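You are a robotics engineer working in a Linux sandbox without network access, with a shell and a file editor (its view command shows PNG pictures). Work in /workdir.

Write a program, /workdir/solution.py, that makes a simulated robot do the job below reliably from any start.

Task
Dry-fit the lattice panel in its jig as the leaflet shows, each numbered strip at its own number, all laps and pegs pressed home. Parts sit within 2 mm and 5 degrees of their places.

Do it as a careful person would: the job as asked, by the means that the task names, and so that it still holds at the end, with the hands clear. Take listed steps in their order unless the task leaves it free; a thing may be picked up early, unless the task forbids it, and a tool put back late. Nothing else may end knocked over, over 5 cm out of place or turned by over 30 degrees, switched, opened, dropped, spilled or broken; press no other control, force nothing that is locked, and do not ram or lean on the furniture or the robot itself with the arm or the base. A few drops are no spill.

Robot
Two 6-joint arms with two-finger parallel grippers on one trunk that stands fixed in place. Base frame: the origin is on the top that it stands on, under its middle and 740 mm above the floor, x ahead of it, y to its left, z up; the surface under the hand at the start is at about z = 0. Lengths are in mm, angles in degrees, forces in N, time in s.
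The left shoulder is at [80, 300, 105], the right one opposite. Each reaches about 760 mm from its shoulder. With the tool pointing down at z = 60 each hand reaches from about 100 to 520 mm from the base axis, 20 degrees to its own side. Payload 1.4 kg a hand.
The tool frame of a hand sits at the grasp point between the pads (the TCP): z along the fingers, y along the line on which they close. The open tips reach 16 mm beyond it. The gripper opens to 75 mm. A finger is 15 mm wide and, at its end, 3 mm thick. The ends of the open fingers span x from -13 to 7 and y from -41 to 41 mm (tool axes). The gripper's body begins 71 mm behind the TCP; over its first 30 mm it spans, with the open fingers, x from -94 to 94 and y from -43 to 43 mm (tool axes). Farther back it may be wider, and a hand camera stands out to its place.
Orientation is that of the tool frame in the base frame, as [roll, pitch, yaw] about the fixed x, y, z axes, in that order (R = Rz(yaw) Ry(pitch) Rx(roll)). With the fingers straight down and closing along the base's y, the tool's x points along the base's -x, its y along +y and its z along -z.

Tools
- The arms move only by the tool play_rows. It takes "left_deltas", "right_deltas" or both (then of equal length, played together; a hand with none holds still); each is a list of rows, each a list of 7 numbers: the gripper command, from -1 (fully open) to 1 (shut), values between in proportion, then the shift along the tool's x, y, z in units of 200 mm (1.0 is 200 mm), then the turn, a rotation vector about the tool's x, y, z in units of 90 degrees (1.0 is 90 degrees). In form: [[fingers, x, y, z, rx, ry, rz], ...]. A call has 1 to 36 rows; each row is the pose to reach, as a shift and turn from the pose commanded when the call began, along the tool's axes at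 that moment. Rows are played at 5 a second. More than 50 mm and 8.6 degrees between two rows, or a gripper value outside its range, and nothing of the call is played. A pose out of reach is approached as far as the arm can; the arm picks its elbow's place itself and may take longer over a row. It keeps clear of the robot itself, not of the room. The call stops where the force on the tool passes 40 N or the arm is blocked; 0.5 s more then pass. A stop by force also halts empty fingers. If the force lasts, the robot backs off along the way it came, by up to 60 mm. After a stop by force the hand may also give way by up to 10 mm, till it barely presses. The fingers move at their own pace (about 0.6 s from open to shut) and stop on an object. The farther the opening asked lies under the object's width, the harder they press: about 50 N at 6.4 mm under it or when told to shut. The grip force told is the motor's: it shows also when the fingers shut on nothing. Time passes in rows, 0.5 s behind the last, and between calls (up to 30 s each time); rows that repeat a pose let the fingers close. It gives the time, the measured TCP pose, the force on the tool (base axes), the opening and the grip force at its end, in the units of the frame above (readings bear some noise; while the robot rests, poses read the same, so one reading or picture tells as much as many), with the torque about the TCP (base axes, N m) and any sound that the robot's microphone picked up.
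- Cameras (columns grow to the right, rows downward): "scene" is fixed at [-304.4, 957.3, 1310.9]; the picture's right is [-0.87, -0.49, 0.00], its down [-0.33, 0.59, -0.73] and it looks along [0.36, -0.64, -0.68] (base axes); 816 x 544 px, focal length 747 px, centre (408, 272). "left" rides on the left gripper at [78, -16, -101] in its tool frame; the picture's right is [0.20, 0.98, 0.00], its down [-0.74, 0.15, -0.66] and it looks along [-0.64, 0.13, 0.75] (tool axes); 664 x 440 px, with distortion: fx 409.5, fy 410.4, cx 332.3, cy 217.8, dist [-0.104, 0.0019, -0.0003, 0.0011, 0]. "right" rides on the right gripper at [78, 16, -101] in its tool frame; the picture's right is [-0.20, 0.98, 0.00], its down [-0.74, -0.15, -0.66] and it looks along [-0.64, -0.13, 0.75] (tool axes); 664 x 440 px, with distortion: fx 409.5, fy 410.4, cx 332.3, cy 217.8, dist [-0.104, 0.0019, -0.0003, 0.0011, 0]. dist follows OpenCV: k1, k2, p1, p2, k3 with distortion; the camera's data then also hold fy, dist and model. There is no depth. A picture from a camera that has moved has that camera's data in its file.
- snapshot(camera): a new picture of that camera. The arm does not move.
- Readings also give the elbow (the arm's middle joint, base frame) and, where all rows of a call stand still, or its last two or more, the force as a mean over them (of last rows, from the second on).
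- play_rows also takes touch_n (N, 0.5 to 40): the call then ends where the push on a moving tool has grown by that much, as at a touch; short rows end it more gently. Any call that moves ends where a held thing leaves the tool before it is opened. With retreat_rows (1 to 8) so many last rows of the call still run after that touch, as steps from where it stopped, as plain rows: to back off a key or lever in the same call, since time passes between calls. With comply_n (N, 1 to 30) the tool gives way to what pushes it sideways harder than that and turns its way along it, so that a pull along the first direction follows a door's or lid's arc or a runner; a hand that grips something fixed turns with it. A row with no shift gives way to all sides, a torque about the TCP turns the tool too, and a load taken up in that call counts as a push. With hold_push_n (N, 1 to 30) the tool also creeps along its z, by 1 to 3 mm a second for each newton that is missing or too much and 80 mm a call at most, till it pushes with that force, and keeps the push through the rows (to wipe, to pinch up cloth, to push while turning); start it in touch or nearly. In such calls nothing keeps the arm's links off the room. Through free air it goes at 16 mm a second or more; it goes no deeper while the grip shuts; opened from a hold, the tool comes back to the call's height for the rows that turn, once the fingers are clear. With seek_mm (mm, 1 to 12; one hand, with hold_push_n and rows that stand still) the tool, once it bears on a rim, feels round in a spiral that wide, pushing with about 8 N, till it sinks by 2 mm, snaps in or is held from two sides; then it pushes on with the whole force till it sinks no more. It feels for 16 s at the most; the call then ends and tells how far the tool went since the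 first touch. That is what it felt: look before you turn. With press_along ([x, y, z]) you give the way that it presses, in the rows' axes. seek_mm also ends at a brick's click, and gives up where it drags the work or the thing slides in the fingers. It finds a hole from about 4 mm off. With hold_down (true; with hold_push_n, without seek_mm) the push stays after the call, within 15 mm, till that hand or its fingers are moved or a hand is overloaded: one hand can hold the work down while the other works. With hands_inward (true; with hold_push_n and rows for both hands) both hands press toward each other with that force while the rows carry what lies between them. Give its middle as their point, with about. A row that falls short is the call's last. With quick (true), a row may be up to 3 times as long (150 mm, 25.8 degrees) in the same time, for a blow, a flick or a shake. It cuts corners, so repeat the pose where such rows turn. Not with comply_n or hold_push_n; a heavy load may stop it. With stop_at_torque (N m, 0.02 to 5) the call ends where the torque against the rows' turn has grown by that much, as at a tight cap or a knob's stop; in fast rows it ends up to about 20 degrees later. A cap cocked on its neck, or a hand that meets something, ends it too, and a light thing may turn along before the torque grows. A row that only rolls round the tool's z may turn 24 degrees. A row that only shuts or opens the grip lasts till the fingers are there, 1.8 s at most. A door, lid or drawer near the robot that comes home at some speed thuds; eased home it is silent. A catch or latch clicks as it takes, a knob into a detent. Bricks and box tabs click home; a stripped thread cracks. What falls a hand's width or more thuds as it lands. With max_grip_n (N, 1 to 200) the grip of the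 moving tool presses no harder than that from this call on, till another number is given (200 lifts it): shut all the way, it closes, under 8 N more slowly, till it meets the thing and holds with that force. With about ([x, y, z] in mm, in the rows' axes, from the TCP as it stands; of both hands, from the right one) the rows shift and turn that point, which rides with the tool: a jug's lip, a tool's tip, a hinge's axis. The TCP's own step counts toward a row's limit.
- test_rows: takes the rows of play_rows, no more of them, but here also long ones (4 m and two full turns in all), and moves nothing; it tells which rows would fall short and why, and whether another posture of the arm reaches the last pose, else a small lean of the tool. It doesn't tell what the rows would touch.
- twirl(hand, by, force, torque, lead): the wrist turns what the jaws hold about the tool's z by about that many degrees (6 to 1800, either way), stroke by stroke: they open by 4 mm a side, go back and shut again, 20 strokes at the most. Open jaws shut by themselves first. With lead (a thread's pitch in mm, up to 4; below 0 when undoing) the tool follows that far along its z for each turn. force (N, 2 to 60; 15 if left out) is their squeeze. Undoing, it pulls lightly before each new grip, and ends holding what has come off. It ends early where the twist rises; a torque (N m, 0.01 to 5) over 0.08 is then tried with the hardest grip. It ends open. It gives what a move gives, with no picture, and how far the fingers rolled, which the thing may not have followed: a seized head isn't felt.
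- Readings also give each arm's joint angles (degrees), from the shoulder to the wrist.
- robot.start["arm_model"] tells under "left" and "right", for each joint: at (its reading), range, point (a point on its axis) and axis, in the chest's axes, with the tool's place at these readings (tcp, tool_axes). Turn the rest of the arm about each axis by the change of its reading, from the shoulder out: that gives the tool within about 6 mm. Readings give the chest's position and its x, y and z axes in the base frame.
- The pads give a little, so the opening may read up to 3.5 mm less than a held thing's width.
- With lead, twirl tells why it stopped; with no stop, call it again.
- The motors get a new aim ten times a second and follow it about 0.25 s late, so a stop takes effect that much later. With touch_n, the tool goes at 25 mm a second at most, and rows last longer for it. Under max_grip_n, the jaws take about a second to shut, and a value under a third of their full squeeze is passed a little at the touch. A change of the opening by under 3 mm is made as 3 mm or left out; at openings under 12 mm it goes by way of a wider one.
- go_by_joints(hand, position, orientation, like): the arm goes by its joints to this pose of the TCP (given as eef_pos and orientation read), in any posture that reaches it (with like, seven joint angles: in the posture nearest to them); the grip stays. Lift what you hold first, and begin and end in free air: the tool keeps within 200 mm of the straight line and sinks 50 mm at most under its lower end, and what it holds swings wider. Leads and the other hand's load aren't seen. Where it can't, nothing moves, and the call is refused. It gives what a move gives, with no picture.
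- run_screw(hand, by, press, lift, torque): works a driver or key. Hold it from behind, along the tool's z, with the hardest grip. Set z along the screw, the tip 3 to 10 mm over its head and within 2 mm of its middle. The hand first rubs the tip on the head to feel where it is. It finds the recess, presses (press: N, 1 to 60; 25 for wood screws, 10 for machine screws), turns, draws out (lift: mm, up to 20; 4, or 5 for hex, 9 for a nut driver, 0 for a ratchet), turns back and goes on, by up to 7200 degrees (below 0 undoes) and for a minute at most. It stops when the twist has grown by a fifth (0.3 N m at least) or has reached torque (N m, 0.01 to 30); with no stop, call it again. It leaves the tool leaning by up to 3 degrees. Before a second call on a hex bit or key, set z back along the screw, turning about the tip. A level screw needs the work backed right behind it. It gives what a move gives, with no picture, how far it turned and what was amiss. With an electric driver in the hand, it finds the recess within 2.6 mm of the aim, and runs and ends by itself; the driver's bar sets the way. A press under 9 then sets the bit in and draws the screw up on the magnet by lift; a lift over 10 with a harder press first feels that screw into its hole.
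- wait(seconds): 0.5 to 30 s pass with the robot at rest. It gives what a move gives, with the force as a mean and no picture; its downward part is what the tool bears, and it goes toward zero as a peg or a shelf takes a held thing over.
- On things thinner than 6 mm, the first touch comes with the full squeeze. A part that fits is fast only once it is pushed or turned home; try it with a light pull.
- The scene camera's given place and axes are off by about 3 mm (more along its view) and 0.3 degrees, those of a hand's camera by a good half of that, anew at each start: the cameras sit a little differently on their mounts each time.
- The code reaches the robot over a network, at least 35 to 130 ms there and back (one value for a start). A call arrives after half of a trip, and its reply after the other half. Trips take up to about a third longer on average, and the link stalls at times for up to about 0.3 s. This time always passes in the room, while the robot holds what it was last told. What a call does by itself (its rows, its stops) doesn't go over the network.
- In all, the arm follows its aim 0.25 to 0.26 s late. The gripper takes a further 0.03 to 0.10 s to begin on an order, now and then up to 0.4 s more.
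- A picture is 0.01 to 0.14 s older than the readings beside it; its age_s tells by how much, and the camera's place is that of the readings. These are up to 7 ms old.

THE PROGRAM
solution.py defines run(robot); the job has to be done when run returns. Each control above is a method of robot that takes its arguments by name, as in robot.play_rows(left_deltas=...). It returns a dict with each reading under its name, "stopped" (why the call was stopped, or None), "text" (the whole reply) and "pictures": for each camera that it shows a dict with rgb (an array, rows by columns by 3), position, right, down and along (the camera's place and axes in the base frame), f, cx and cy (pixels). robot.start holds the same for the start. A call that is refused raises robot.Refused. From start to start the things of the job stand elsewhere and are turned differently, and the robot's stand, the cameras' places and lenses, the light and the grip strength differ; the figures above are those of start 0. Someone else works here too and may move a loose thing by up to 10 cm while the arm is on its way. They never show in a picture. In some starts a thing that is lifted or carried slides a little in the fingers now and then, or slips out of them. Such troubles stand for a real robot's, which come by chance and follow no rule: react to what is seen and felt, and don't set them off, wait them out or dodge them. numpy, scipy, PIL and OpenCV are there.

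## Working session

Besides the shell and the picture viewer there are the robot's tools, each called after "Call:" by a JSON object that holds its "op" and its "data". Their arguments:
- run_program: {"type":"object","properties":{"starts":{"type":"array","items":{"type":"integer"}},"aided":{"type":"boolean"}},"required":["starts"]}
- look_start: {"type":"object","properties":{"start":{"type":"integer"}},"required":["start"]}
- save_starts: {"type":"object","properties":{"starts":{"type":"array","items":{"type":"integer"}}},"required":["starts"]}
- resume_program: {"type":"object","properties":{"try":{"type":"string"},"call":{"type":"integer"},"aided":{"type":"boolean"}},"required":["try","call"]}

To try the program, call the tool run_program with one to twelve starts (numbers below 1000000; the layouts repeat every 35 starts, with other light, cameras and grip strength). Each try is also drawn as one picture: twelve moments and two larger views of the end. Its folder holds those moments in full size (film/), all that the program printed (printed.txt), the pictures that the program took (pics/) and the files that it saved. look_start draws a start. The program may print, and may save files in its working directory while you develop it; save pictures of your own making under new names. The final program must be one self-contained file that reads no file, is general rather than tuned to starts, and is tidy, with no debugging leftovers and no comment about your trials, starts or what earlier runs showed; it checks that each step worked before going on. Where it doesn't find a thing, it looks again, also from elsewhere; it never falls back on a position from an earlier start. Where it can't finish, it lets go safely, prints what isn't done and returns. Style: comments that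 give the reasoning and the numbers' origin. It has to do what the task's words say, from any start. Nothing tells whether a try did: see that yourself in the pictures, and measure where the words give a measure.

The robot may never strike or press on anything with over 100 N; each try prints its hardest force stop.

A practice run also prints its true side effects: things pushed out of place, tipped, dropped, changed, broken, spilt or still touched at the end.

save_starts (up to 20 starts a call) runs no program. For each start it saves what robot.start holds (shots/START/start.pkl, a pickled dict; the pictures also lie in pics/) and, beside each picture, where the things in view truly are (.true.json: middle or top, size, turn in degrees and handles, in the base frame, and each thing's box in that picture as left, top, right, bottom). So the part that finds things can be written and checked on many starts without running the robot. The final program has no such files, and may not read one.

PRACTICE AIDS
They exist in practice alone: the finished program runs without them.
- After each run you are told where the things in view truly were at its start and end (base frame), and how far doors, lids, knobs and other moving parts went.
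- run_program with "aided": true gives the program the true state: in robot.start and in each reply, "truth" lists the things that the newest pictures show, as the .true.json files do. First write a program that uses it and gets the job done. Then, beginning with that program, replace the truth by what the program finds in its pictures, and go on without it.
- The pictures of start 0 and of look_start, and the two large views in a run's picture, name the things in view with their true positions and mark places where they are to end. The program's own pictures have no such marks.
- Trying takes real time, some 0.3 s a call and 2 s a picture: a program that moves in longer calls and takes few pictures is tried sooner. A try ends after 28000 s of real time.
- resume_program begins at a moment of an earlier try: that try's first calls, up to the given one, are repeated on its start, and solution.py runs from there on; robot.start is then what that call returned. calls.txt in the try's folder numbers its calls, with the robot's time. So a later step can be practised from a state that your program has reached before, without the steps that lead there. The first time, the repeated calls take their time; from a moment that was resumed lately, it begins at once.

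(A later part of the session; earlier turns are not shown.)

```bash
cd /workdir && cat src/h_handling.py
```

```text
# ------------------------------------------------------------------------------------------------
# Taking parts up and putting them down
# ------------------------------------------------------------------------------------------------

GRASPS = {kind: grasps(kind) for kind in STANCES}
REGRASP = 5  # costs as much as a grasp that leans by 45 degrees or is 90 mm off the middle
SPARE = 9  # how much wider than a part the fingers open, at the least
WAITING = 80  # how far back a hand stands from a part that the other one holds


class Handler(Workshop):
    """Takes parts from one pose to another, by way of others where no one grasp will do."""

    def ways_to_hold(self, arm, part, T, held, spare=SPARE, turned=True):
        """For each grasp (a tool pose on the part) with the part at T: cost, tool pose, opening.

        turned: whether a grasp may be turned in the ways that leave the part alike.
        """
        kind = part.kind
        tools = T @ kind.alike[:None if turned else 1, None] @ held
        costs, q = strain(arm, tools)
        openings, usable = np.zeros(costs.shape), np.isfinite(costs)
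        if usable.any():
            space = self.space(arm, part)
            # The fingertips go down to 1.5 mm over rack or fence; the room beside them and around
            # the arm shows in the gap that is left a little higher up.
            way = np.vstack([arm.solve(up(tools[usable], height)) for height in (0, 6, HOVER)])
            widths = kind.span(held[0]) + spare + np.array([0, 5, 11])
            low, higher, above = np.stack([space.clearance(way, width).reshape(3, -1)
                                           for width in widths], 1)
            tight = (21 / higher.clip(.1, 7) - 3 + 60 / above.clip(4, 15) - 4 + [[2], [.6], [0]]
                     + np.where((low > .5) & (above > 2), 0, np.inf))
            costs[usable] += tight.min(0)
            openings[usable] = widths[tight.argmin(0)]
            frames = links(q[usable])
            pushing = q[usable] + torques(frames, frames[5][:, :3, 3], (0, 0, -kind.firm)) \
                / arm.STIFFNESS
            costs[usable] += (6 - arm.allowance(pushing, kind.width)).clip(0) / 2
        best = costs.argmin(0), np.arange(len(held))
        return costs[best], tools[best], openings[best]

    def grasp_costs(self, part, T, choice=None, spare=SPARE):
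        """By arm and grasp, for the usual grasps or another choice of them."""
        held, costs = choice or GRASPS[part.kind]
        return np.array([self.ways_to_hold(arm, part, T, held, spare)[0] + costs / 2
                         for arm in self.arms])

    def varied(self, costs):
        """After a setback the costs are blurred, so as not to fail in the same way again."""
        return costs + RANDOM.uniform(0, 2 * min(self.setbacks, 3), costs.shape)

    def feet(self):
        return [capsule(*apply(arm.calibration.root, [(0, 0, -105), (0, 0, 0)]), 50)
                for arm in self.arms]

    def stopovers(self, part):
        """Poses in which a part can be left standing, to be taken anew."""
        kind = part.kind
        count = 6000
        places = apply(self.base, RANDOM.uniform((0, -500, 0), (500, 500, 0), (count, 3)))
        spots = shift(*places.T[:2]) @ turn(Z, 15 * RANDOM.integers(24, size=count))
        xs = np.linspace(-1, 1, 21) * (kind.length / 2 + 10)
        ys = np.array([-1, 1, -1, 0, 1]) * (kind.width / 2 + np.array([9, 9, 3, 0, 3]))
        points = apply(spots, list(itertools.product(xs, ys, [0])))
        x0, x1, y0, y1 = BENCH_AREA
        keep = ((points[..., :2] > (x0 + 20, y0)) & (points[..., :2] < (x1, y1))).all((1, 2))
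        spots, points = spots[keep], points[keep]
        # Only the bench, the fixture and the fitted frame are firm enough to stand on.
        firm = FIXTURE + [each.thing for each in self.parts
                          if each.fitted and each.kind in (STILE, RAIL) and kind.upright is not PEG]
        heights = heights_of(firm, points).reshape(-1, len(xs), len(ys))
        tops = heights.max((1, 2))
        borne = (heights[:, :, 2:] > tops[:, None, None] - .3).all(2)
        keep = np.all([borne[:, (side * xs > .15 * kind.length) & (side * xs < .3 * kind.length)]
                       .any(1) for side in (-1, 1)], 0)
        spots, points = up(spots, tops)[keep], points[keep] + tops[keep, None, None] * (0, 0, 1)
        blocks = blocks_of([thing for thing in self.things(part)
                            if not any(thing[1] is T for _, T in firm)])
        room = Space(None, blocks + self.body() + self.feet()).distance(points.reshape(-1, 3))
        return spots[room.reshape(len(spots), -1).min(1) > 8][:250]

    def plan(self, part, goal):
        """The best next move for a part: cost, arm, grasp, and the goal or a stopover."""
        def best(costs):
            arm, grasp = np.unravel_index(costs.argmin(), costs.shape)
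            return costs.min(), self.arms[arm], GRASPS[part.kind][0][grasp]

        start, end = self.varied(self.grasp_costs(part, part.pose)), self.grasp_costs(part, goal)
        options = [(*best(start + end), goal)]
        if options[0][0] > start.min() + end.min() + REGRASP:
            spots = self.stopovers(part)
            held, costs = GRASPS[part.kind]
            tools = spots.reshape(-1, 1, 1, 4, 4) @ part.kind.alike[:, None] @ held
            rough = np.stack([strain(arm, tools)[0].min(1) + costs / 2 for arm in self.arms], 1)
            rough = (rough + start).min((1, 2)) + (rough + end).min((1, 2))
            for k in np.argsort(rough)[:40]:
                if rough[k] + REGRASP < min(option[0] for option in options):
                    there = self.grasp_costs(part, spots[k])
                    cost, arm, grasp = best(start + there)
                    options.append((cost + (there + end).min() + REGRASP, arm, grasp, spots[k]))
        return min(options, key=lambda option: option[0])

    def hover(self, part, arm, held, opening):
        """Goes over a tool pose on a part, and has a last look at the part from there."""
        name = part.kind.name
        self.travel(arm, arm.solve(up(part.pose @ held, HOVER)), opening)
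        before = part.pose  # dev
        view = self.look(arm)
        if not self.recheck(view, part):
            self.take_stock(view)
            raise Trouble(f'the {name} is not where it was')
        trace('refit', untwist(inv(before) @ part.pose))
        return view

    @staticmethod
    def take_hold(arm, part, T, held):
        """Shuts the fingers on a part at T; gives its pose in the tool, or None if they missed."""
        opening = arm.opening
        arm.grip(0)
        miss = untwist(inv(T @ held) @ arm.tool)
        trace('gripped', miss, arm.gap, arm.force)
        seat = inv(squared(held) @ twist(miss * (1, 0, 1, 0, 1, 0)))  # the pads centre the part
        if arm.holds(part, seat):
            return seat
        arm.grip(opening)
        return None

    def pick(self, part, arm, grasp, spare=SPARE):
        """Takes a part up, once a last look has shown it in place and with room beside it."""
        kind = part.kind
        _, (tool,), (opening,) = self.ways_to_hold(arm, part, part.pose, grasp[None], spare)
        held = inv(part.pose) @ tool
        view = self.hover(part, arm, held, opening)
        survey = Survey(view, self.things())
        if survey.coloured(STILE, survey.rim(survey.silhouette(kind, part.pose))) > .08:
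            self.take_stock(view)
            raise Trouble(f'something lies beside the {kind.name}')
        tool = part.pose @ held
        aim = arm.descend(tool, (24, 16, 7, 0))
        # At long reach friction alone may hold it up; for a lying peg it has to touch the ground.
        if arm.tool[2, 3] > tool[2, 3] + 2.5 or kind is LYING_PEG:
            arm.move(up(aim, -3))
        if arm.tool[2, 3] > tool[2, 3] + 3:
            raise Trouble(f'the fingers did not get down beside the {kind.name}')
        seat = self.take_hold(arm, part, part.pose, held)
        if seat is None:
            self.lose(part)
            raise Trouble(f'the fingers did not close on the {kind.name}')
        arm.load, part.pose, part.fitted = (part, seat), None, False
        arm.move(up(tool, HOVER), step=5)
        self.look_in_hand(arm)

    def shoves(self, part):
        """Shifts, in a part's axes, that bring it into the open or nearer; the best first."""
        balls = part_balls(part.kind, shift(z=4))
        space, options = Space(None, self.blocks(part) + self.feet()), []
        headings = [0, 180] + [side * heading for side in (-1, 1) for heading in range(60, 121, 15)]
        for heading, length in itertools.product(headings, (30, 55, 80, 105)):
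            way = length * turn(Z, heading)[:3, X]
            gaps = np.array([space.distance(apply(part.pose, balls[:, :3] + share * way))
                             for share in np.linspace(0, 1, 9)]) - balls[:, 3]
            # It must not come closer to anything than it is, nor than 12 mm, as it may turn.
            if gaps.min() > min(gaps[0].min() - 1, 12):
                T = part.pose @ pose(way)
                away = min(norm((arm.calibration.root - T)[:2, 3]) for arm in self.arms)
                options.append((min(self.grasp_costs(part, T).min(), 30) + length / 30
                                + abs(away - 300) / 20 - min(gaps[-1].min(), 30) / 5, way))
        return [way for _, way in sorted(options, key=lambda option: option[0])]

    def plan_shove(self, part):
        """The arm, the tool pose beside the part and the shift for a shove; None if there is none.

        Shut fingers need room on one side only, and may lean any way, which adds reach.
        """
        kind, count = part.kind, 8000
        yaw, tilt, lean = (RANDOM.uniform(-span, span, count) for span in (180, 62, 45))
        hands, fingers = turn(Z, yaw) @ turn(X, tilt) @ DOWN @ turn(Y, lean), finger_balls(0)
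        tips = apply(hands, list(itertools.product((-6, 5.5), (-2.7, 2.7), [TIP])))
        # The lower they push, the less a part is apt to tip; a flat one is in no danger of that.
        heights = RANDOM.uniform(2, max(kind.height - 5, 2) if kind.width > kind.height else 2, count)
        hands = up(pose(-tips[np.arange(count), tips[..., 2].argmin(1)]) @ hands, heights)
        for way in self.shoves(part)[:8]:
            ahead, options = unit(way), []
            rim = .5 / np.abs(ahead[:2] / (kind.length, kind.width)).max()
            held = pose(-np.outer(rim + RANDOM.uniform(4, 34, count), ahead)) @ hands
            gaps = Space(None, kind.shape.blocks).distance(np.vstack(apply(held, fingers[:, :3])))
            close = np.abs((gaps.reshape(count, -1) - fingers[:, 3]).min(1) - 5.5) < 2.5
            tools = part.pose @ pose(np.outer((0, .5, 1), way + 5 * ahead))[:, None] @ held[close]
            for arm in self.arms:
                costs, q = strain(arm, tools)
                costs = costs.max(0) + (lean[close] / 20) ** 2 + (tilt[close] / 20) ** 2
                space = self.space(arm, part)
                options += itertools.islice(
                    ((costs[k], arm, held[close][k], way) for k in np.argsort(costs)[:60]
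                     if np.isfinite(costs[k]) and space.clearance(q[:, k], 0).min() > 1), 1)
            if options:
                return min(options, key=lambda option: option[0])[1:]
        return None

    def shove(self, part):
        """Pushes a part that can't be grasped where it is; says whether there was a way to."""
        plan = self.plan_shove(part)
        if plan:
            arm, held, way = plan
            trace('shove', untwist(part.pose), untwist(held), way)
            self.hover(part, arm, held, 0)
            held = inv(part.pose) @ arm.descend(part.pose @ held, (22, 10, 0))
            part.pose = part.pose @ pose(way)
            past = part.pose @ pose(5 * unit(way)) @ held
            self.lose(part)  # how far it turns isn't known, so it is looked for anew
            arm.move(past, step=4)
            arm.move(past @ inv(held) @ pose(-8 * unit(way)) @ held)
            arm.move(up(arm.planned, HOVER), step=6)
        return bool(plan)

    def plan_meeting(self, giver, taker):
        """Where in the air the other hand can take a toppled part by what should be its top.

        Gives the giver's posture, the taker's as it waits, and its tool pose on the part.
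        """
        part, seat = giver.load
        kind, given, count = part.kind.upright, inv(seat @ part.kind.origin), 20000
        held, costs = GRASPS[kind]
        held = (kind.alike[:, None] @ held).reshape(-1, 4, 4)
        ours, theirs = hand_balls(giver.side, giver.gap), hand_balls(taker.side, kind.width + 15)
        gaps = (norm(apply(held, theirs[:, :3])[:, :, None] - apply(given, ours[:, :3]), axis=3)
                - theirs[:, 3:] - ours[:, 3]).min((1, 2))
        costs = np.resize(costs, len(held)) + np.where(gaps > 2, 150 / gaps.clip(2, 45), np.inf)
        picks = RANDOM.choice(np.argsort(costs)[:20], count)
        spots = self.base @ pose(RANDOM.uniform((200, -120, 110), (400, 120, 260), (count, 3)),
                                 Rotation.from_quat(RANDOM.normal(size=(count, 4))).as_matrix())
        back = shift(z=(0, -WAITING))[:, None]
        ours, theirs = giver.solve(spots @ given @ back), taker.solve(spots @ held[picks] @ back)
        room = leeway(np.vstack([ours, theirs])).min(0)
        costs = costs[picks] + np.where(room > 6, 60 / room.clip(6), np.inf) + spots[:, 2, 3] / 50
        for k in np.argsort(costs)[:min(np.isfinite(costs).sum(), 200)]:
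            space = self.space(giver, low=FENCE)
            if space.clearance(ours[:, k], 75, (part.kind, seat)).min() > 20 and \
                    self.space(taker, q=ours[0, k]).clearance(theirs[1:, k], 75)[0] > 12 and \
                    self.space(taker).clearance(theirs[:, k], 75).min() > 25:
                return ours[0, k], theirs[1, k], held[picks[k]]
        raise Trouble(f'the {kind.name} can not be passed to the other hand as it is held')

    def hand_over(self, giver):
        """Rights a toppled part by passing it to the other hand, as no wrist turns far enough."""
        taker, (part, seat) = self.other(giver), giver.load
        kind = part.kind.upright
        offering, waiting, held = self.plan_meeting(giver, taker)
        self.travel(giver, offering)
        self.travel(taker, waiting, kind.width + 30, alone=False)
        giver.relax()  # which also tells whether the part is still there
        T = giver.tool @ seat @ part.kind.origin
        taker.move(T @ held, step=4)
        taken = self.take_hold(taker, Part(kind), T, held)
        if taken is None:
            taker.move(taker.planned @ shift(z=-WAITING))
            raise Trouble(f'the other hand did not get hold of the {kind.name}')
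        part.kind, giver.load, taker.load = kind, None, (part, taken)
        giver.grip(giver.gap + 20)
        giver.move(giver.planned @ shift(z=-WAITING))
        self.look_in_hand(taker)

    def look_in_hand(self, arm):
        """Looks past the held part, and measures how it sits in the fingers.

        It may be a little off along itself from the start; it may also have slid and swung.
        """
        part, seat = arm.load
        view = self.look(arm)
        pinch = pose((0, 0, TIP - 4), seat[:3, :3])
        frame = view.camera @ inv(arm.calibration.mount) @ pinch
        shows = .01 if part.kind is LONG else 1  # from above, a long strip is the same all along
        still, slid = (Fit(view, view.hand[1:], view.hand[:1] + self.things(), frame,
                           variances(along * shows, .4, down, .2, swing, .25))
                       for along, down, swing in ((1.2, .25, .3), (2.5, 2.5, 3.5)))
        trace('in hand', still.x, still.share, still.count, '|', slid.x, slid.share, slid.count)
        fit = slid if slid.share > max(still.share + .1, .52) and norm(slid.x[:3]) < 6 else still
        if fit.share > .4:
            seat = pinch @ twist(fit.x) @ inv(pinch) @ seat
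            arm.load = part, twist(untwist(seat))  # or rounding errors would treble each time

    def bring(self, arm, T):
        """Carries the held part over T; returns the pose, of those alike, that it is to get."""
        part, seat = arm.load
        (cost,), (tool,), _ = self.ways_to_hold(arm, part, up(T, 2.5), inv(seat)[None])
        tool = up(tool, -2.5)
        if np.isinf(cost):
            raise Trouble(f'the {part.kind.name} can not be brought there as it is held')
        self.travel(arm, arm.solve(up(tool, HOVER)))
        self.look_in_hand(arm)
        return tool @ seat

    def set_down(self, arm, T):
        """Stands the held part on a level surface."""
        T = self.bring(arm, T)
        arm.move(up(arm.descend(T @ inv(arm.load[1]), (20, 11, 5)), -1), step=2)
        arm.exert(T, np.array([(0, 0, -2, 0)] * 2))
        trace('down', arm.offset(T), arm.force)
        if arm.offset(T)[Z] > 4:
            raise Trouble(f'something is in the way of the {arm.load[0].kind.name}')
        self.release(arm, T @ twist(arm.offset(T) * (1, 1, 0, 0, 0, 1)))

    def lay_down(self, arm):
        """The last resort: lowers the held part onto whatever is under it, and lets go."""
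        part, seat = arm.load
        corners = apply(arm.tool @ seat, part.kind.shape.corners)
        gap = (corners[:, 2] - heights_of(self.things(), corners)).min()
        arm.move(up(arm.planned, -gap), step=4)
        self.release(arm, arm.tool @ seat)

    def release(self, arm, T):
        part, seat = arm.load
        arm.relax()
        arm.load, part.pose = None, T
        arm.grip(part.kind.span(inv(seat)) + SPARE)
        arm.move(up(arm.planned, HOVER), step=6)

    def withdraw(self, arm):
        """Lifts a hand straight up, if it is down among the parts."""
        arm.relax()
        lowest = (arm.tool @ arm.load[1] if arm.load else arm.tool @ shift(z=TIP))[2, 3]
        if lowest < 56:  # the pegs reach up to 47
            arm.move(up(arm.planned, min(56 - lowest, HOVER + 2)), step=5)
```

```bash
cd /workdir && cat src/j_job.py
```

```text
# ------------------------------------------------------------------------------------------------
# The job
# ------------------------------------------------------------------------------------------------

class Step:
    """A step of the leaflet.

    places: pose by number or name. ledges: the heights over its place at which a part may catch.
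    aside: how far along its y it is offered, where a chamfer of the jig allows for that.
    """

    def __init__(self, kind, places, ledges, aside=0.):
        self.kind, self.places, self.ledges, self.aside = kind, places, ledges, aside


STEPS = [
    Step(STILE, {'far': shift(67, 0, FLOOR) @ turn(Z, 90),
                 'near': shift(-67, 0, FLOOR) @ turn(Z, -90)}, (6,), aside=1),
    Step(RAIL, {'right': shift(0, -157, FLOOR),
                'left': shift(0, 157, FLOOR) @ turn(Z, 180)}, (8,), aside=-.3),
    Step(PEG, dict(zip(('far right', 'near right', 'far left', 'near left'), CORNERS)), (16,)),
    Step(CROSS, {number: shift(0, y, FLOOR) for number, y in NUMBER_Y.items()}, (16,)),
    Step(LONG, {'far': shift(PITCH / 2, 0, FLOOR) @ turn(Z, 90),
                'near': shift(-PITCH / 2, 0, FLOOR) @ turn(Z, 90)}, (18, 16, 8.7)),
]


def in_jig(part):
    return (np.abs(part_balls(part.kind, part.pose)[:, :2]) < np.add(POCKET, 10)).all(1).any()


def hole_under(part):
    """The corner in whose hole a loose peg stands or leans, or None. Lying there, it is lower."""
    x, y, z = middle(part.kind, part.pose)[:3, 3]
    return next((T for T in CORNERS
                 if part.kind.upright is PEG and z > 37 and norm(T[:2, 3] - (x, y)) < 12), None)


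def crowds(part, other):
    ours, theirs = (part_balls(each.kind, each.pose) for each in (part, other))
    return (norm(ours[:, None, :3] - theirs[:, :3], axis=2) - ours[:, 3:] - theirs[:, 3]).min() < 20


class Fitter(Handler):
    """Works held parts into their places by touch, and checks by sight that they are home."""

    def wiggle(self, arm, T, push, side, along=0):
        """Pushes the held part down at T while it is rubbed to and fro, in all directions in turn.

        The wrist gives 4 mm to a newton, so forces decide where the part goes rather than aims.
        The strokes die away, which leaves it in their middle.
        """
        part, seat = arm.load
        arm.plan = arm.solve(T @ inv(seat), arm.heading)
        t = np.arange(1, 19)
        heading = RANDOM.uniform(0, 2 * np.pi) + t * np.pi / t[-1]
        size = side * np.minimum(t / 3, (t[-1] - t) / 8).clip(0, 1)
        stroke = size * np.sin(t * np.pi / 2)
        twisting = size * np.sin(t * 2 * np.pi / 3) * .3 * part.kind.length / 1000
        arm.exert(T, np.c_[stroke * np.cos(heading) + along, stroke * np.sin(heading),
                           np.full(len(t), -push), twisting])

    def press(self, arm, T, seat, force):
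        """Presses down on what is at seat in the tool; returns its height over T after that.

        The push is eased off first, as the arm bends under it in a way that isn't read.
        """
        for push, rows in ((force, 4), (3, 2)):
            here = T @ pose((inv(T) @ arm.tool @ seat)[:3, 3].clip((-1, -1, 0), (1, 1, 99)))
            arm.plan = arm.solve(here @ inv(seat), arm.heading)
            arm.exert(here, np.outer(np.minimum(np.arange(1, rows + 1) / (rows - 1), 1),
                                     (0, 0, -push, 0)))
        return (inv(T) @ arm.tool @ seat)[Z, 3]

    def tip_in(self, arm, T, attempt):
        """Puts a rail in one end first, and levels it with that end pushed against the stile.

        Slid about level on the laps, it would drag the loose stiles together. In case they have
        moved, further attempts take the ends in turn and begin farther in.
        """
        unseat, ends = inv(arm.load[1]), np.array([-1, 1])
        room = leeway(arm.solve(up(T, 29) @ turn(Y, 5 * ends) @ unseat))
        end = ends[room.argmin() if attempt % 2 and room.min() > 1 else room.argmax()]
        # The high end is turned 1 mm toward the fence, whose chamfer leads it in.
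        T = T @ shift(y=-.5) @ turn(Z, .5 * end)
        # Tipped by 5 degrees, the low end comes down on the fence, clear of the stile; from there
        # it is drawn into the corner of the stile's lap and shoulder.
        landing, corner = (T @ shift(*at) @ turn(Y, 5 * end) @ unseat
                           for at in ((-(4 + 3 * attempt) * end, -1.7, 10.4), (0, .3, 7.2)))
        trim = inv(landing) @ arm.descend(landing, (19, 14, 8, 3, 0))
        note('', arm.offset(T))
        arm.exert(T, np.array([(0, 0, -1.5, 0)] * 2))
        if arm.offset(T)[Z] > 12.5:
            raise Trouble('the rail has landed on a stile')
        arm.exert(T, np.array([(2 * end, 1, -1.2, 0)] * (5 + attempt)), corner @ trim)
        note('>', arm.offset(T))
        arm.exert(T, np.array([(3 * end, -.8, -.5, .05 * end)] * 7), up(T, 2) @ unseat @ trim)
        note('t', arm.offset(T))
        for side in (1.5, 2, 2.5):
            if (height := arm.offset(T)[Z]) > 4.7:
                self.wiggle(arm, up(T, height), 3, side, end)
                note('~', arm.offset(T))
        if arm.offset(T)[Z] > 4.7:
            raise Trouble('the rail has caught on a stile')

    def sink(self, arm, step, T):
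        """Works the held part down, ledge by ledge."""
        seat, centre = arm.load[1], np.zeros(2)
        tool = arm.descend(T @ inv(seat), step.ledges[0] + np.array([10, 6, 3]))
        note('', arm.offset(T))
        for ledge in (*step.ledges, 0):
            # On a ledge the height reads up to 2 mm low; 4.5 mm beyond it the push is about 4 N.
            passed = max(ledge - 3.3, 3)
            if arm.offset(T)[Z] > passed:
                arm.move(up(tool, max(ledge - 4.5, -1.5)), step=2.5)
                note('v', arm.offset(T))
            stuck = 0
            while (height := arm.offset(T)[Z]) > passed:
                if stuck == 9:
                    raise Trouble(f'the {step.kind.name} is stuck {height:.0f} mm over its place')
                self.wiggle(arm, T @ shift(*centre, height), 3, 1.5 + .5 * stuck)
                note('~', arm.offset(T))
                centre = (centre - .4 * arm.offset(T)[:2]).clip(-4, 4)
                if step.kind is PEG or stuck in (4, 7):
                    self.press(arm, T, seat, min(step.kind.firm, 20 + stuck))
                    note('p', arm.offset(T))
                stuck += arm.offset(T)[Z] > height - 1.2

    def press_home(self, arm, step, T):
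        """Presses until the height reads well within the task's 2 mm."""
        for _ in range(3):
            height = self.press(arm, T, arm.load[1], step.kind.firm)
            note('P', arm.offset(T))
            if height < 1.2:
                return
            self.wiggle(arm, up(T, height), 5, 3)
        raise Trouble(f'the {step.kind.name} does not go home')

    def fit(self, arm, step, place):
        """Fits the held part and lets go of it. If it sticks, it is lifted and offered again."""
        part, _ = arm.load
        for attempt in range(4):
            T = self.bring(arm, place)
            try:
                if step.kind is RAIL:
                    self.tip_in(arm, T @ shift(y=step.aside), attempt)
                else:
                    # How a long strip sits along the fingers can't be seen, so that is felt for.
                    along = (0, 3, -3, 0)[attempt] * (step.kind is LONG)
                    self.sink(arm, step, T @ shift(along, step.aside))
                self.press_home(arm, step, T)
                break
            except Trouble as trouble:
                if not arm.holds(*arm.load):
                    raise
                # What is nearly home may only sit low in the fingers; the inspection sees to that.
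                height = arm.offset(T)[Z]
                if height < (11 if part.kind is PEG else 3):
                    break
                if part.kind is PEG and height < 17:  # it may bind already, and would lift the rail
                    self.release(arm, up(T, height))
                    self.lose(part)
                    raise
                if attempt == 3:
                    raise
                print(f'Trying again, as {trouble}.')
                self.withdraw(arm)
        if step.kind is STILE:  # against its fence, which leaves the most room for the rails
            arm.exert(T, np.array([(0, -3, -1, 0)] * 3))
        part.fitted, astray = True, norm(arm.offset(T)[:2]) > 5
        self.release(arm, T)
        if part.kind is PEG and astray:  # it may have swung over in the fingers instead
            self.square(part, np.zeros(3))

    def measure(self, parts):
        """Looks at fitted parts from as many sides as it takes; gives the gauge of each."""
        gauges = {part: (PegGauge if part.kind is PEG else Gauge)(part.kind, part.pose)
                  for part in parts}

        def merit(sights):
            shares = np.split(sights, len(doubtful), 1)
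            return np.hstack([gauge.merit(share) for gauge, share in zip(doubtful, shares)])

        for _ in range(8 + 2 * sum(part.kind is PEG for part in parts)):
            doubtful = [gauge for gauge in gauges.values() if gauge.doubt() > .8]
            if not doubtful:
                break
            try:
                view = self.look_at(np.vstack([gauge.points for gauge in doubtful]),
                                    distances=(170, 290), variety=.7, merit=merit)
            except Trouble:
                trace('NO VIEW')
                continue
            for part in parts if view.anchored else []:
                gauges[part].add(view, self.things(part) + view.hand)
        trace('seating', _, *[f'{p.kind.name[:2]}{"?" if g.doubt() > 2 else g.result()[2:5].round(1) if p.kind is PEG else (g.levers @ g.result()).round(1)}{g.doubt():.1f}' for p, g in gauges.items()])
        return gauges

    def reach(self, part, held, costs, shut):
        """Goes over the best of some tool poses on a fitted part; gives arm and pose, or Nones."""
        ways = []
        for arm in self.arms:
            more, tools, openings = self.ways_to_hold(arm, part, part.pose, held,
                                                      SPARE if shut else 20, turned=False)
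            ways += [(arm, *way) for way in zip(tools, openings, costs + more)]
        arm, tool, opening, cost = min(ways, key=lambda way: way[-1])
        if np.isinf(cost):
            return None, None
        self.travel(arm, arm.solve(up(tool, HOVER)), 0 if shut else opening)
        self.look(arm)
        return arm, tool

    def tamp(self, part, x, force):
        """Presses on a fitted part with shut fingertips."""
        spot = shift(x, 0, part.kind.height)
        leans, yaws = (a.ravel() for a in np.meshgrid(range(-10, 41, 10), range(0, 360, 15)))
        # Upright, the tips' middle goes to the spot; leaning, their lower edge does.
        held = (spot @ turn(Z, yaws) @ DOWN @ turn(Y, -leans)
                @ shift(4 * np.sign(leans), 0, -TIP - np.abs(leans) / 40))
        arm, tool = self.reach(part, held, (leans / 20) ** 2, shut=True)
        if arm:
            arm.move(arm.descend(tool, (22, 17, 14)), step=2.5)
            self.press(arm, part.pose @ spot, inv(tool) @ part.pose @ spot, force)
            trace('tamped', part.kind.name, x, (arm.tool - tool)[2, 3])
            self.withdraw(arm)

    def pinch(self, peg, lean):
        """Rights a peg that leans in its hole (by a rotation vector); gives the arm and the seat."""
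        held, costs = GRASPS[PEG]
        held = (PEG.alike[:, None] @ held).reshape(-1, 4, 4)
        left = (peg.pose @ held)[:, :3, Y] @ lean  # the pads can't right it about their own axis
        costs = self.varied(np.resize(costs, len(held))) + left ** 2
        arm, tool = self.reach(peg, held, costs, shut=False)
        if not arm:
            return None, None
        arm.descend(tool, (24, 16, 7, 0))
        trace('pinch', peg.pose[:3, 3], lean, tool[:3, Y] @ lean)
        seat = self.take_hold(arm, peg, peg.pose, inv(peg.pose) @ tool)
        if seat is None:
            self.lose(peg)
            raise Trouble('a peg is not in its hole')
        return arm, seat

    def square(self, peg, lean):
        """Pinches a fitted peg and lets go of it again."""
        arm, _ = self.pinch(peg, lean)
        if arm:
            arm.relax()
            arm.grip(PEG.width + 20)
            self.withdraw(arm)

    def drive(self, peg, T):
        """Presses in a peg that stands in its hole's mouth. Lifting it would lift the rail."""
        lean = np.cross((0, 0, 3.5), (middle(peg.kind, peg.pose) - T)[:3, 3])  # degrees per mm
        peg.kind, peg.pose, peg.fitted = PEG, up(T, 14), False
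        arm, seat = self.pinch(peg, lean)
        if not arm:
            raise Trouble('no hand gets at a peg')
        arm.load = peg, seat
        try:
            for side in (1.5, 2, 2.5, 3):
                self.wiggle(arm, up(T, arm.offset(T)[Z]), 3, side)
                note('~', arm.offset(T))
                if self.press(arm, T, seat, PEG.firm) < 3:
                    break
        finally:  # the inspection tells how far it went in
            note('P', arm.offset(T))
            peg.fitted = True
            self.release(arm, T)

    def inspect(self, step):
        """Checks all that is fitted, presses home what stands proud, and rights leaning pegs.

        A part of this step that still isn't home counts as loose again. Others are returned.
        """
        parts = [part for part in self.parts if part.fitted]
        for last in (False, False, True):
            gauges, seats = self.measure(parts), {}
            for part, gauge in gauges.items():
                seat = gauge.result()
                ends = gauge.ends @ seat
                # Nothing can be deeper than its place: such a fit has found something else.
                if gauge.doubt() > 2 or ends.min() < -3 or ends.max() > 18:
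                    if part.kind is PEG and not last:
                        self.square(part, np.zeros(3))  # which tells whether it is there at all
                    continue
                seats[part] = seat
                # The task allows 2 mm and 5 degrees; what was just fitted is held to less.
                height, lean = (1.6, 4) if last or part.kind is not step.kind else (1.3, 2.8)
                if ends.max() < height and norm(seat[3:]) < lean:
                    parts.remove(part)
                elif last:
                    continue
                elif part.kind is not PEG:
                    for x in np.array([-.4, .4])[ends > 1]:
                        self.tamp(part, x * part.kind.length, 15)
                elif ends.max() < height:
                    self.square(part, seat[3:])
                elif ends.max() < 9:
                    self.tamp(part, 0, PEG.firm)
                else:
                    self.drive(part, part.pose)
        for part in parts:
            if part.kind is step.kind and part.kind is not PEG:
                if part in seats:
                    part.pose, part.fitted = part.pose @ twist(seats[part]), False
                else:
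                    self.lose(part)
        return [part for part in parts if part.fitted]


class Builder(Fitter):
    """Follows the leaflet; after any setback it looks again and plans anew."""

    def __init__(self, robot):
        super().__init__(robot)
        self.proud = []  # parts that are in their places, but were not found to be home

    def open_places(self, step):
        return {name: T for name, T in step.places.items()
                if not any(part.fitted and norm(part.pose[:3, 3] - T[:3, 3]) < 12
                           for part in self.parts)}

    def candidates(self, step):
        """The loose parts of a step. If some lie in the jig, and so in the way, only those."""
        parts = [part for part in self.parts if part.kind.upright is step.kind and not part.fitted]
        self.search(parts)
        if step.kind is CROSS:
            self.read_numbers()
        parts = [part for part in parts if part.loose]
        return [part for part in parts if in_jig(part)] or parts

    def next_move(self, step, parts):
        """The cheapest move toward an open place: part, place, arm, grasp and where to; or None."""
        moves = []
        for name, goal in self.open_places(step).items():
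            moves += [(self.plan(part, goal), part, goal) for part in parts
                      if part.kind is step.kind and (step.kind is not CROSS or part.number == name)]
            moves = [move for move in moves if np.isfinite(move[0][0])]
            if moves and not self.setbacks:
                break
        if not moves:
            return None
        (_, arm, grasp, target), part, goal = min(moves, key=lambda move: move[0][0])
        trace('plan', _, part.kind.name, arm.side, untwist(grasp), untwist(part.pose), '->', 'goal' if target is goal else 'stop', untwist(target))
        return part, goal, arm, grasp, target

    def stand_down(self, arm):
        """Stands the held part wherever that is easy."""
        part, seat = arm.load
        beyond = max(-apply(inv(seat), TIPS)[:, 2].min(), 0)  # the fingers may stand out under it
        spots = up(self.stopovers(part), beyond)
        costs = [self.ways_to_hold(arm, part, up(T, 2.5), inv(seat)[None])[0][0] for T in spots]
        self.set_down(arm, spots[np.argmin(costs + RANDOM.uniform(0, 1, len(costs)))])

    def shift_aside(self, part):
        """Leaves a part upright and in the open, or nearer to that; says whether it could."""
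        kind = part.kind
        choices = [(GRASPS[kind], SPARE)]
        # A peg that has rolled against something can still be taken by its ends.
        choices += [(odd_grasps(kind, yaw), 4.5) for yaw in (0, 90)[:1 + (kind is LYING_PEG)]]
        for choice, spare in choices[:1 if kind is PEG else None]:
            costs = self.varied(self.grasp_costs(part, part.pose, choice, spare))
            if np.isfinite(costs.min()):
                index, grasp = np.unravel_index(costs.argmin(), costs.shape)
                arm = self.arms[index]
                trace('aside', kind.name, STANCES.index(kind), untwist(part.pose), untwist(choice[0][grasp]), spare, costs.min())
                self.pick(part, arm, choice[0][grasp], spare)
                if kind not in KINDS and choice is GRASPS[kind]:
                    self.hand_over(arm)
                    arm = self.other(arm)
                self.stand_down(arm)
                return True
        return self.shove(part)

    def advance(self, step):
        """Moves one part, to its place or toward it."""
        parts = self.candidates(step)
        for part in self.parts:
            if part.loose and hole_under(part) is not None:
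                self.drive(part, hole_under(part))
                return
        intruders = [part for part in self.parts if part.loose and in_jig(part)
                     and part.kind is not step.kind]
        move = None if intruders else self.next_move(step, parts)
        if move is None:
            awkward = intruders or [part for part in parts if part.kind is not step.kind
                                    or np.isinf(self.grasp_costs(part, part.pose).min())]
            awkward += [part for part in self.parts if part.loose and part not in awkward
                        and any(crowds(part, each) for each in awkward)]
            if not any(self.shift_aside(part) for part in awkward):
                for part in awkward:  # a fresh look may show them otherwise
                    self.lose(part)
                raise Trouble(f'no {step.kind.name} is found that can be brought to its place')
            return
        part, goal, arm, grasp, target = move
        self.pick(part, arm, grasp)
        if target is goal:
            self.fit(arm, step, goal)
            self.setbacks = 0
        else:
            self.set_down(arm, target)

    def free_hands(self):
        """After a setback: notes what was dropped, and stands down what is still held."""
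        for arm in self.arms:
            if arm.load and not arm.holds(*arm.load):
                part, seat = arm.load
                arm.load, part.pose = None, arm.tool @ seat
                trace('DROPPED', part.kind.name, untwist(part.pose))
                self.lose(part)
                self.scan_scene()
            if arm.load or arm.tool[2, 3] < 100:
                self.withdraw(arm)
            if arm.load:
                self.stand_down(arm)

    def do(self, step):
        """Works at a step until all its parts are seen to be home."""
        for name, T in step.places.items():
            if Space(None, self.feet()).distance(part_balls(step.kind, T)[:, :3]).min() < -4:
                raise Trouble(f"an arm's foot stands in the place of the {name} {step.kind.name}")
        for _ in range(20 + 6 * step.kind.count):
            try:
                checkpoint(self)
                self.free_hands()
                if self.open_places(step):
                    self.advance(step)
                    continue
                self.proud = self.inspect(step)
                if not self.open_places(step):
                    return
            except (Trouble, ValueError) as trouble:  # numpy raises the latter at an empty search
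                print(f'Setback: {trouble}.')
                self.setbacks += 1
                if self.setbacks > 10:
                    break
        raise Trouble(f'the {step.kind.name}s could not be fitted')

    def build(self):
        self.begin()
        self.search(self.parts)
        for _ in range(2 * len(STEPS)):  # an inspection may show that an earlier step is undone
            for step in [step for step in STEPS if self.open_places(step)][:1]:
                self.do(step)

    def finish(self):
        """Stands down what is held, takes the hands away, and tells what isn't done."""
        if self.base is not None:
            for attempt in range(5):
                try:
                    for arm in self.arms:
                        if arm.load and attempt > 2:
                            self.lay_down(arm)
                    self.free_hands()
                    for arm in self.arms[::(-1) ** attempt]:  # one may be in the other's way
                        self.travel(arm, self.parking(arm), 40, alone=False)
                    break
                except Trouble as trouble:
                    print(f'Setback: {trouble}.')
        undone = [f'{step.kind.name} ({name})' for step in STEPS for name in self.open_places(step)]
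        undone += [f'a {part.kind.name} may not be home' for part in self.proud]
        print(f'Not done: {", ".join(undone)}.' if undone else 'The panel is fitted.')


def run(robot):
    """Does the job, or as much of it as can be done, and leaves the hands clear."""
    builder = Builder(robot)
    try:
        builder.build()
    except Trouble as trouble:
        print(f'Giving up: {trouble}.')
    finally:
        builder.finish()
```

```bash
cd /workdir && cat src/e_finding.py
```

```text
# ------------------------------------------------------------------------------------------------
# Finding the jig and the parts in a picture
# ------------------------------------------------------------------------------------------------

RED = .18          # halfway between the redness of the parts and that of everything else
STOCK = [(kind.shape, slot) for kind, slots in SLOTS.items() for slot in slots]


def grown(mask, pixels):
    return cv2.dilate(mask.astype('u1'), np.ones((2 * pixels + 1,) * 2)) > 0


def find_jig(view):
    """The jig's pose in the base frame from a scene picture, or None."""
    cell, half = 5, 100  # a plan of the bench in cells of 5 mm, and the template's half size
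    xs, ys = np.arange(-700, 1200, cell), np.arange(-1100, 1100, cell)
    plan = np.stack(np.broadcast_arrays(xs[:, None], ys, FLOOR), -1)
    xy = view.project(plan)[0]
    seen = view.inside(xy)
    # Most of what lies before the robot is bare bench.
    before = seen & (np.abs(plan[..., 0] - 250) < 300) & (np.abs(plan[..., 1]) < 450)
    view.grey = np.median(view.sample(view.hue, xy)[before], 0)
    yellow = (view.sample(view.yellowness(), xy).clip(0, .35) * seen).astype('f4')
    cells = np.stack(np.meshgrid(*[np.arange(-half, half + 1)] * 2, indexing='ij'), -1)
    above = shift(z=1e5) @ turn(X, 180)
    material = cast(above, FIXTURE, cells.reshape(-1, 2) * (1, -1) * cell / 1e5)[1]
    template = np.select([material == PINE, material == PLY], [1, .45]).reshape(cells.shape[:2])
    template = (template - cv2.GaussianBlur(template, (0, 0), 6)).astype('f4')
    found = []
    for yaw in range(0, 360, 3):
        turned = cv2.warpAffine(template, cv2.getRotationMatrix2D((half, half), yaw, 1),
                                template.shape)
        _, score, _, (j, i) = cv2.minMaxLoc(cv2.matchTemplate(yellow, turned, cv2.TM_CCORR))
        found.append((score, xs[i + half], ys[j + half], yaw))
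    _, x, y, yaw = max(found)
    jig = shift(x, y) @ turn(Z, yaw)
    view.camera = inv(jig) @ view.told
    fit = Fit(view, FIXTURE, STOCK + [LEAFLET], pose(), variances(5, 5, 2, .2, .2, 1.5))
    if fit.share < .25:
        return None
    view.camera = inv(fit.move) @ view.camera
    return jig @ fit.move


def middle(kind, T):
    return T @ shift(z=kind.height / 2)


def tilted(T):
    return T[2, 2] < np.cos(np.radians(1))


class Survey:
    """A picture compared with the model at every second pixel."""

    STEP = 2

    def __init__(self, view, things):
        self.view, self.ground, self.things = view, things, things + view.hand
        self.rays = view.grid(self.STEP)
        depth, material, _, _ = cast(view.camera, self.things, self.rays.reshape(-1, 2))
        self.depth, self.material = (a.reshape(self.rays.shape[:2]) for a in (depth, material))
        self.points = apply(view.camera, np.dstack([self.rays * self.depth[..., None], self.depth]))
        self.area = (self.depth * self.STEP / view.f) ** 2  # of a pixel, in square mm
        x0, x1, y0, y1 = BENCH_AREA
        self.on_bench = ((self.points[..., :2] > (x0, y0))
                         & (self.points[..., :2] < (x1, y1))).all(-1)
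        bare = self.on_bench & (self.material == BENCH)
        if view.hand and bare.mean() > .04:
            view.grey = np.median(view.hue[::self.STEP, ::self.STEP][bare], 0)
        self.red, yellow, light = (a[::self.STEP, ::self.STEP] for a in (
            view.redness(), view.yellowness(), view.ycc[..., 0]))
        # Where the colour tells nothing new: on known pegs, the hand, the leaflet, in the dark.
        blind = grown(np.isin(self.material, (DOWEL, BLACK, PAPER)), 1) | (light < 15)
        self.mute = blind | grown(self.material == WOOD, 1)
        # 1 for red wood that the model doesn't explain, -2 where there plainly is none, else 0.
        self.evidence = np.where(self.red > RED, 1, -2).astype('f4') * ~self.mute
        # The same for pegs, from 1 to -1. Their hue lies between that of pine and of red wood.
        margin = np.min([self.red - .1, .21 - self.red, yellow - .12], 0)
        self.pale = (margin / .025).clip(-1, 1) * ~blind

    def strays(self, pale=False):
        """Masks of the patches of unexplained wood, red or pale, largest first."""
        wood = (((self.pale if pale else self.evidence) > 0) & self.on_bench).astype('u1')
        if pale:  # where red wood meets pine, the colours run into a thin pale line
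            wood = joined = cv2.morphologyEx(wood, cv2.MORPH_OPEN, np.ones((3, 3)))
        else:     # the white tallies and the dark notches would cut a strip into pieces
            size = int(9 * self.view.f / np.median(self.depth) / self.STEP) * 2 + 1
            joined = cv2.morphologyEx(wood, cv2.MORPH_CLOSE, np.ones((min(size, 9),) * 2))
        count, labels = cv2.connectedComponents(joined)
        labels *= wood
        areas = np.bincount(labels.ravel(), self.area.ravel(), count)
        return [labels == k for k in np.argsort(-areas) if k and areas[k] > (50 if pale else 120)]

    def silhouette(self, kind, T):
        """The pixels at which a part in that pose would show."""
        depth, _, _, which = cast(self.view.camera, [(kind.shape, T)], self.rays.reshape(-1, 2))
        return ((which == 0) & (depth < self.depth.ravel() + 1)).reshape(self.depth.shape)

    def rim(self, silhouette):
        """The pixels around a silhouette at which no wood is expected."""
        return grown(silhouette, 5) & ~grown(silhouette, 2) & ~self.mute

    def coloured(self, kind, silhouette):
        """How much of a silhouette has the part's colour."""
        level, rim = RED, self.rim(silhouette)
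        if kind.upright is PEG:  # pale, but about 0.1 redder than bench or pine around it
            level = np.median(np.r_[self.red[rim], .05]) + .05
        return (self.red[silhouette] > level).mean() if silhouette.any() else 0.

    def visible(self, points, border=6):
        """Which points are in view and not hidden, and their rows and columns."""
        xy, depth = self.view.project(points)
        spots = (self.view.pixel(xy) / self.STEP).round().astype(int)[..., ::-1]
        index = tuple(np.moveaxis(spots.clip(0, np.array(self.depth.shape) - 1), -1, 0))
        return self.view.inside(xy, border) & (self.depth[index] > depth - 4), index

    def shows_well(self, kind, T):
        eye = self.view.camera[:3, 3] - middle(kind, T)[:3, 3]
        top = apply(T, [(x, 0, kind.height) for x in np.linspace(-.5, .5, 21) * kind.length])
        return self.visible(top)[0].mean() > .6 and norm(eye) < 420 and eye[2] > .45 * norm(eye)

    def match(self, kind, T, spread):
        """Fits a part near a pose: a score and the fitted pose, or None if it isn't there."""
        fit = Fit(self.view, [(kind.shape, T)], self.things, middle(kind, T), variances(*spread))
        T = fit.move @ T
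        # Where few edges are found, the colour has to be all the clearer. A peg is round and as
        # bright as its block, so it may show no edges at all.
        share, colour = (.2, .65) if kind.upright is PEG else (.4, .95)
        if kind.upright is not PEG and (fit.count < 20 or fit.share < .7 * share):
            return None
        if self.coloured(kind, self.silhouette(kind, T)) < (.6 if fit.share > share else colour):
            return None
        return (fit.share - .75 * share) * fit.count, T

    def directions(self, patch, z):
        """The three directions along which most of a patch's outline runs, seen from above."""
        outline = patch & grown(self.evidence < 0, 1)
        points = self.view.on_plane(self.rays[outline], z)
        across = apply(turn(Z, -np.arange(180)), points)[..., 1] / 2.5
        scores = np.array([(np.bincount((row - row.min(initial=0)).astype(int)) ** 2).sum()
                           for row in across])
        peaks = np.flatnonzero(scores == maximum_filter1d(scores, 13, mode='wrap'))
        return peaks[np.argsort(-scores[peaks])[:3]]

    def placements(self, kind, patch, frame):
        """Where along the axes of frame a part covers most of a patch, and little besides.

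        If its ends don't show there are several such poses.
        """
        size = np.array([kind.length, kind.width])
        points = self.view.on_plane(self.rays[patch][::5], frame[2, 3] + kind.height / 2)
        points = apply(inv(frame), points)[:, :2]
        low = np.minimum(points.min(0), points.max(0) - size) - 10
        xs, ys = map(np.arange, low, np.maximum(points.max(0), points.min(0) + size) + 10, (2, 2))
        plan = 0
        for z in (1, kind.height - 1):
            seen, index = self.visible(apply(frame, np.stack(
                np.broadcast_arrays(xs[:, None], ys, z), -1)), 0)
            plan = plan + self.evidence[index] * seen
        sums = cv2.matchTemplate(plan, np.ones((size / 2).round().astype(int), 'f4'), cv2.TM_CCORR)
        best = sums.max(1)
        rows = np.flatnonzero((best > best.max() - 3 * kind.width) & (best > 0))
        rows = rows[(rows - best.argmax()) % 6 == 0][:12]
        return [frame @ shift(*low + 2 * np.array([row, sums[row].argmax()]) + size / 2 - 1)
                for row in rows]

    def settled(self, kind, T):
        """The pose in which a part that shows at T would rest on what is under it."""
        xs = np.linspace(-.49, .49, 24) * kind.length
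        under = list(itertools.product(xs, np.array([-.3, 0, .3]) * kind.width, [0]))
        eye = self.view.camera[:3, 3]
        for _ in range(2):
            heights = heights_of(self.ground, apply(T, under)).reshape(24, 3).max(1)
            # It lies on two points, one to either side of its middle.
            slopes = (heights[12:] - heights[:12, None]) / (xs[12:] - xs[:12, None])
            levels = heights[12:] - slopes * xs[12:]
            ray = middle(kind, T)[:3, 3] - eye
            T = pose(ray * (levels.max() - T[2, 3]) / ray[2]) @ T
        return T @ turn(Y, -np.degrees(np.arctan(slopes.flat[levels.argmax()])))

    def ranked(self, guesses, spread):
        """Fits the guesses (kind, pose) that cover most wood; gives score, kind, pose of each."""
        covers = np.array([(self.evidence * self.area)[self.silhouette(*guess)].sum()
                           for guess in guesses])
        found = []
        for k in np.argsort(-covers)[:24]:
            kind, T = guesses[k]
            for flip in kind.flips if covers[k] > .6 * covers.max() else ():
                result = self.match(kind, T @ turn(Z, flip), spread)
                found += [(result[0], kind, result[1])] if result else []
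        return found

    def explanations(self, patch, stances):
        """The parts that a red patch might be: score, kind and pose of each."""
        guesses = []
        levels = np.unique(np.percentile(self.points[grown(patch, 6), 2], (20, 95)).round())
        for z in levels:
            for yaw in self.directions(patch, z + 8):
                frame = turn(Z, yaw) @ shift(z=z)
                guesses += [(kind, self.settled(kind, T)) for kind in stances
                            for T in self.placements(kind, patch, frame)]
        # On the bench it lies level; on or beside something it may be tilted.
        return self.ranked(guesses, (4, 3, .5, .3, .3, 1.5)) + (
            self.ranked(guesses, (4, 3, 2.5, 8, 1.5, 1.5)) if len(levels) > 1 else [])

    def outlined(self, middles, axes):
        """For pegs that lie so: how well the pale colour fills their outlines and ends there."""
        sights = unit(self.view.camera[:3, 3] - middles)
        sides = unit(np.cross(axes, sights))
        along, angles = np.r_[-12:13:6, [14.5] * 2], np.radians([90] * 5 + [25, -25])
        outward = np.c_[np.cos(angles), np.sin(angles)] @ np.stack([np.cross(sights, sides),
                                                                    sides], 1)
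        score = 0
        for half, radius in itertools.product((-1, 1), (1.5, 3.3, 4.8)):
            seen, index = self.visible(
                middles[:, None] + half * (along[:, None] * axes[:, None] + radius * outward), 0)
            score += (self.pale[index] * seen).mean(1) * (.15 if radius < 4 else -.2)
        return score


def find_peg(surveys, middles):
    """How a dropped peg lies near one of some points: kind, pose, and each survey's score up to 1.

    It rolls until something stops it, and may end up leaning, so it is sought in any direction.
    """
    ground = Space(None, blocks_of(surveys[-1].ground) + [floor_at(0)])
    axes = RANDOM.normal(0, (1, 1, .5), middles.shape)
    for scale in (0, 3, 2.5, 2, 1.5, 1, .5, .3):
        count = 25 if scale else 1
        middles = RANDOM.normal(middles.repeat(count, 0), scale)
        axes = unit(RANDOM.normal(axes.repeat(count, 0), scale / 12))
        points = np.vstack(middles + np.linspace(-14, 14, 7)[:, None, None] * axes)
        gaps, below = (ground.distance(points - (0, 0, sunk)).reshape(7, -1) + sunk - 4
                       for sunk in (0, 3))
        # It can't be inside anything, and something has to bear it: both halves, unless it stands.
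        borne, other = np.sort([below[:4].min(0), below[3:].min(0)], 0).clip(0, 4) ** 2
        odd = gaps.min(0).clip(max=0) ** 2 + borne + other * (1 - axes[:, 2] ** 2) / 2
        scores = np.array([survey.outlined(middles, axes) for survey in surveys])
        best = np.argsort(odd / 50 - scores.sum(0))[:120]
        middles, axes, scores = middles[best], axes[best], scores[:, best[0]]
    x, y, z = unit(axes[:30].T @ axes[:30] @ axes[0])
    T = pose(middles[:30].mean(0))
    if abs(z) > .9:
        return PEG, up(T, -PEG.height / 2), scores
    yaw, pitch = np.degrees([np.arctan2(y, x), -np.arcsin(z)])
    return LYING_PEG, T @ turn(Z, yaw) @ turn(Y, pitch) @ shift(z=-LYING_PEG.height / 2), scores


def tally_scores(view, T, others):
    """How well 1 to 7 white bars fit the top of a cross strip; None if it doesn't show well."""
    along = np.arange(-14, 14.1, .25)
    points = apply(T, np.stack(np.broadcast_arrays(along, [[-1.5], [0], [1.5]], CROSS.height), -1))
    xy, depth = view.project(points)
    hidden = cast(view.camera, others, xy.reshape(-1, 2))[0] < depth.ravel() - 1
    pixels = norm(view.pixel(xy[1, -1]) - view.pixel(xy[1, 0])) / 28  # per mm along the strip
    steep = view.camera[2, 3] - points[1, 56, 2] > .5 * norm(view.camera[:3, 3] - points[1, 56])
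    if hidden.any() or not view.inside(xy).all() or pixels * TALLY < 4 or not steep:
        return None
    profile = view.sample(view.rgb, xy)[..., 2].mean(0)  # white stands out most in blue
    scores = []
    for number in NUMBER_Y:
        bars = TALLY * (np.arange(number) - (number - 1) / 2)
        # The strip may be a millimetre off along itself; two would turn a bar into a gap.
        trials = [np.exp(-(along[:, None] - bars - slip) ** 2 / (2 * .8 ** 2)).sum(1)
                  for slip in np.arange(-1, 1.1, .25)]
        scores.append(max(np.corrcoef(profile, trial)[0, 1] for trial in trials))
    return np.array(scores)


def from_above(sights):
    """How well wood shows along these directions to the camera, from 0 to 1."""
    return ((sights[..., 2] - .4) / .4).clip(0, 1)


class Gauge:
    """Gathers from several pictures how a fitted part sits, as a twist from its place T."""

    merit = staticmethod(from_above)

    def __init__(self, kind, T):
        half = kind.length / 2
        self.kind, self.T, self.prior = kind, T, variances(.4, .4, 3, .3, 170 / half, .15)
        self.points = apply(T, [(x * half, 0, kind.height) for x in (-.9, 0, .9)])
        # How a twist lifts the two ends, which is all that matters of it.
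        self.ends = self.levers = np.array([(0, 0, 1, 0, np.radians(x), 0) for x in (half, -half)])
        self.information, self.pull = np.zeros((6, 6)), np.zeros(6)

    def covariance(self):
        return np.linalg.inv(self.information + np.linalg.inv(self.prior))

    def doubt(self):
        return np.sqrt(np.trace(self.levers @ self.covariance() @ self.levers.T))

    def add(self, view, others):
        fit = Fit(view, [(self.kind.shape, self.T)], others, self.T, self.prior)
        if fit.share > .45 and fit.count >= 12:
            self.information += fit.information
            self.pull += (fit.information + np.linalg.inv(self.prior)) @ fit.x

    def result(self):
        return self.covariance() @ self.pull


class PegGauge(Gauge):
    """The same for a peg, which may also lean in its hole. That is told to about a degree.

    Its round sides may be brighter or darker than what is behind them, so any step counts.
    """

    # Where each point of the outline is sought: so far aside, and so far up as the camera sees it.
    SOUGHT = np.arange(-5, 5, .2), np.arange(-5, 15, .2)

    def __init__(self, kind, T):
        super().__init__(kind, T)
        self.pivot = T[:3, 3] + (0, 0, 8)  # it leans about the hole's middle
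        self.prior, self.levers = variances(.4, .4, 8, 3, 3, .01), np.diag([0, 0, 1, .6, .6, 0])
        self.sides, self.looks = np.zeros((0, 3)), []

    def merit(self, sights):
        """Best from 40 degrees up, and at right angles to the earlier looks."""
        alike = 1 - (sights @ self.sides.T) ** 2 / (1.001 - sights[..., 2:] ** 2)
        return np.exp(-((sights[..., 2] - .64) / .25) ** 2) * (1 - .8 * alike.max(-1, initial=0))

    def add(self, view, others):
        sight = view.camera[:3, 3] - self.points[1]
        distance, sight = norm(sight), sight / norm(sight)
        side = np.cross((0, 0, 1), sight) / norm(sight[:2])
        axes = np.array([side, np.cross(sight, side)])
        # Both sides, as far as they show clear of the hole's dark rim, and the top, whose edge is
        # rounded by 1.5 mm.
        zs = np.arange(24, 8 + 3 * sight[2] / norm(sight[:2]), -2)
        angles = np.radians(np.r_[0 * zs, 15:180:15, 0 * zs + 180])
        across = np.c_[np.cos(angles), np.sin(angles)] @ axes
        points = np.c_[2.5 * across[:, :2] / norm(across[:, :2], axis=1, keepdims=True),
                       np.r_[zs, np.full(11, 25.5), zs]] + 1.5 * across
        xy, depth = view.project(self.pivot + points)
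        if distance > 330 or len(zs) < 4 or not view.inside(xy, 8).all() \
                or (cast(view.camera, others, xy)[0] < depth).any():
            return
        spots = self.pivot + points[:, None] + list(itertools.product(*self.SOUGHT)) @ axes
        soft, pixel = cv2.GaussianBlur(view.ycc, (0, 0), .6), distance / view.f

        def change(ways):
            a, b = (view.sample(soft, view.project(spots + t * ways[:, None])[0])
                    for t in (-pixel, pixel))
            return norm((a - b) * (1, 1.5, 1.5), axis=2) / (a + b + 20)[..., 0]

        steps = (change(across) - change(np.cross(across, sight))).clip(0)
        slopes = [np.c_[way, np.radians(np.cross(points, way))]
                  for way in np.broadcast_arrays(across, *axes)]
        self.looks.append((steps / (steps + .08), slopes[1:]))  # so that faint steps count too
        self.sides = np.vstack([self.sides, side])
        self.information += slopes[0].T @ slopes[0] / (1.2 * pixel) ** 2

    def result(self):
        """Draws twists, each time closer around those that lay most of the outline on steps."""
        best = np.zeros((200, 6))
        for scale in (1, .2, .1, .05, .02):
            twists = best.repeat(100, 0)
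            twists += scale * RANDOM.multivariate_normal(np.zeros(6), self.prior, len(twists))
            scores = -.5 * (twists ** 2 / self.prior.diagonal()).sum(1)
            for steps, slopes in self.looks:
                aside, upward = (np.searchsorted(ticks[:-1] + .1, twists @ J.T)
                                 for ticks, J in zip(self.SOUGHT, slopes))
                scores += steps[np.arange(len(steps)), aside * len(self.SOUGHT[1]) + upward].sum(1)
            best = twists[np.argsort(-scores)[:20]]
        return best.mean(0)
```

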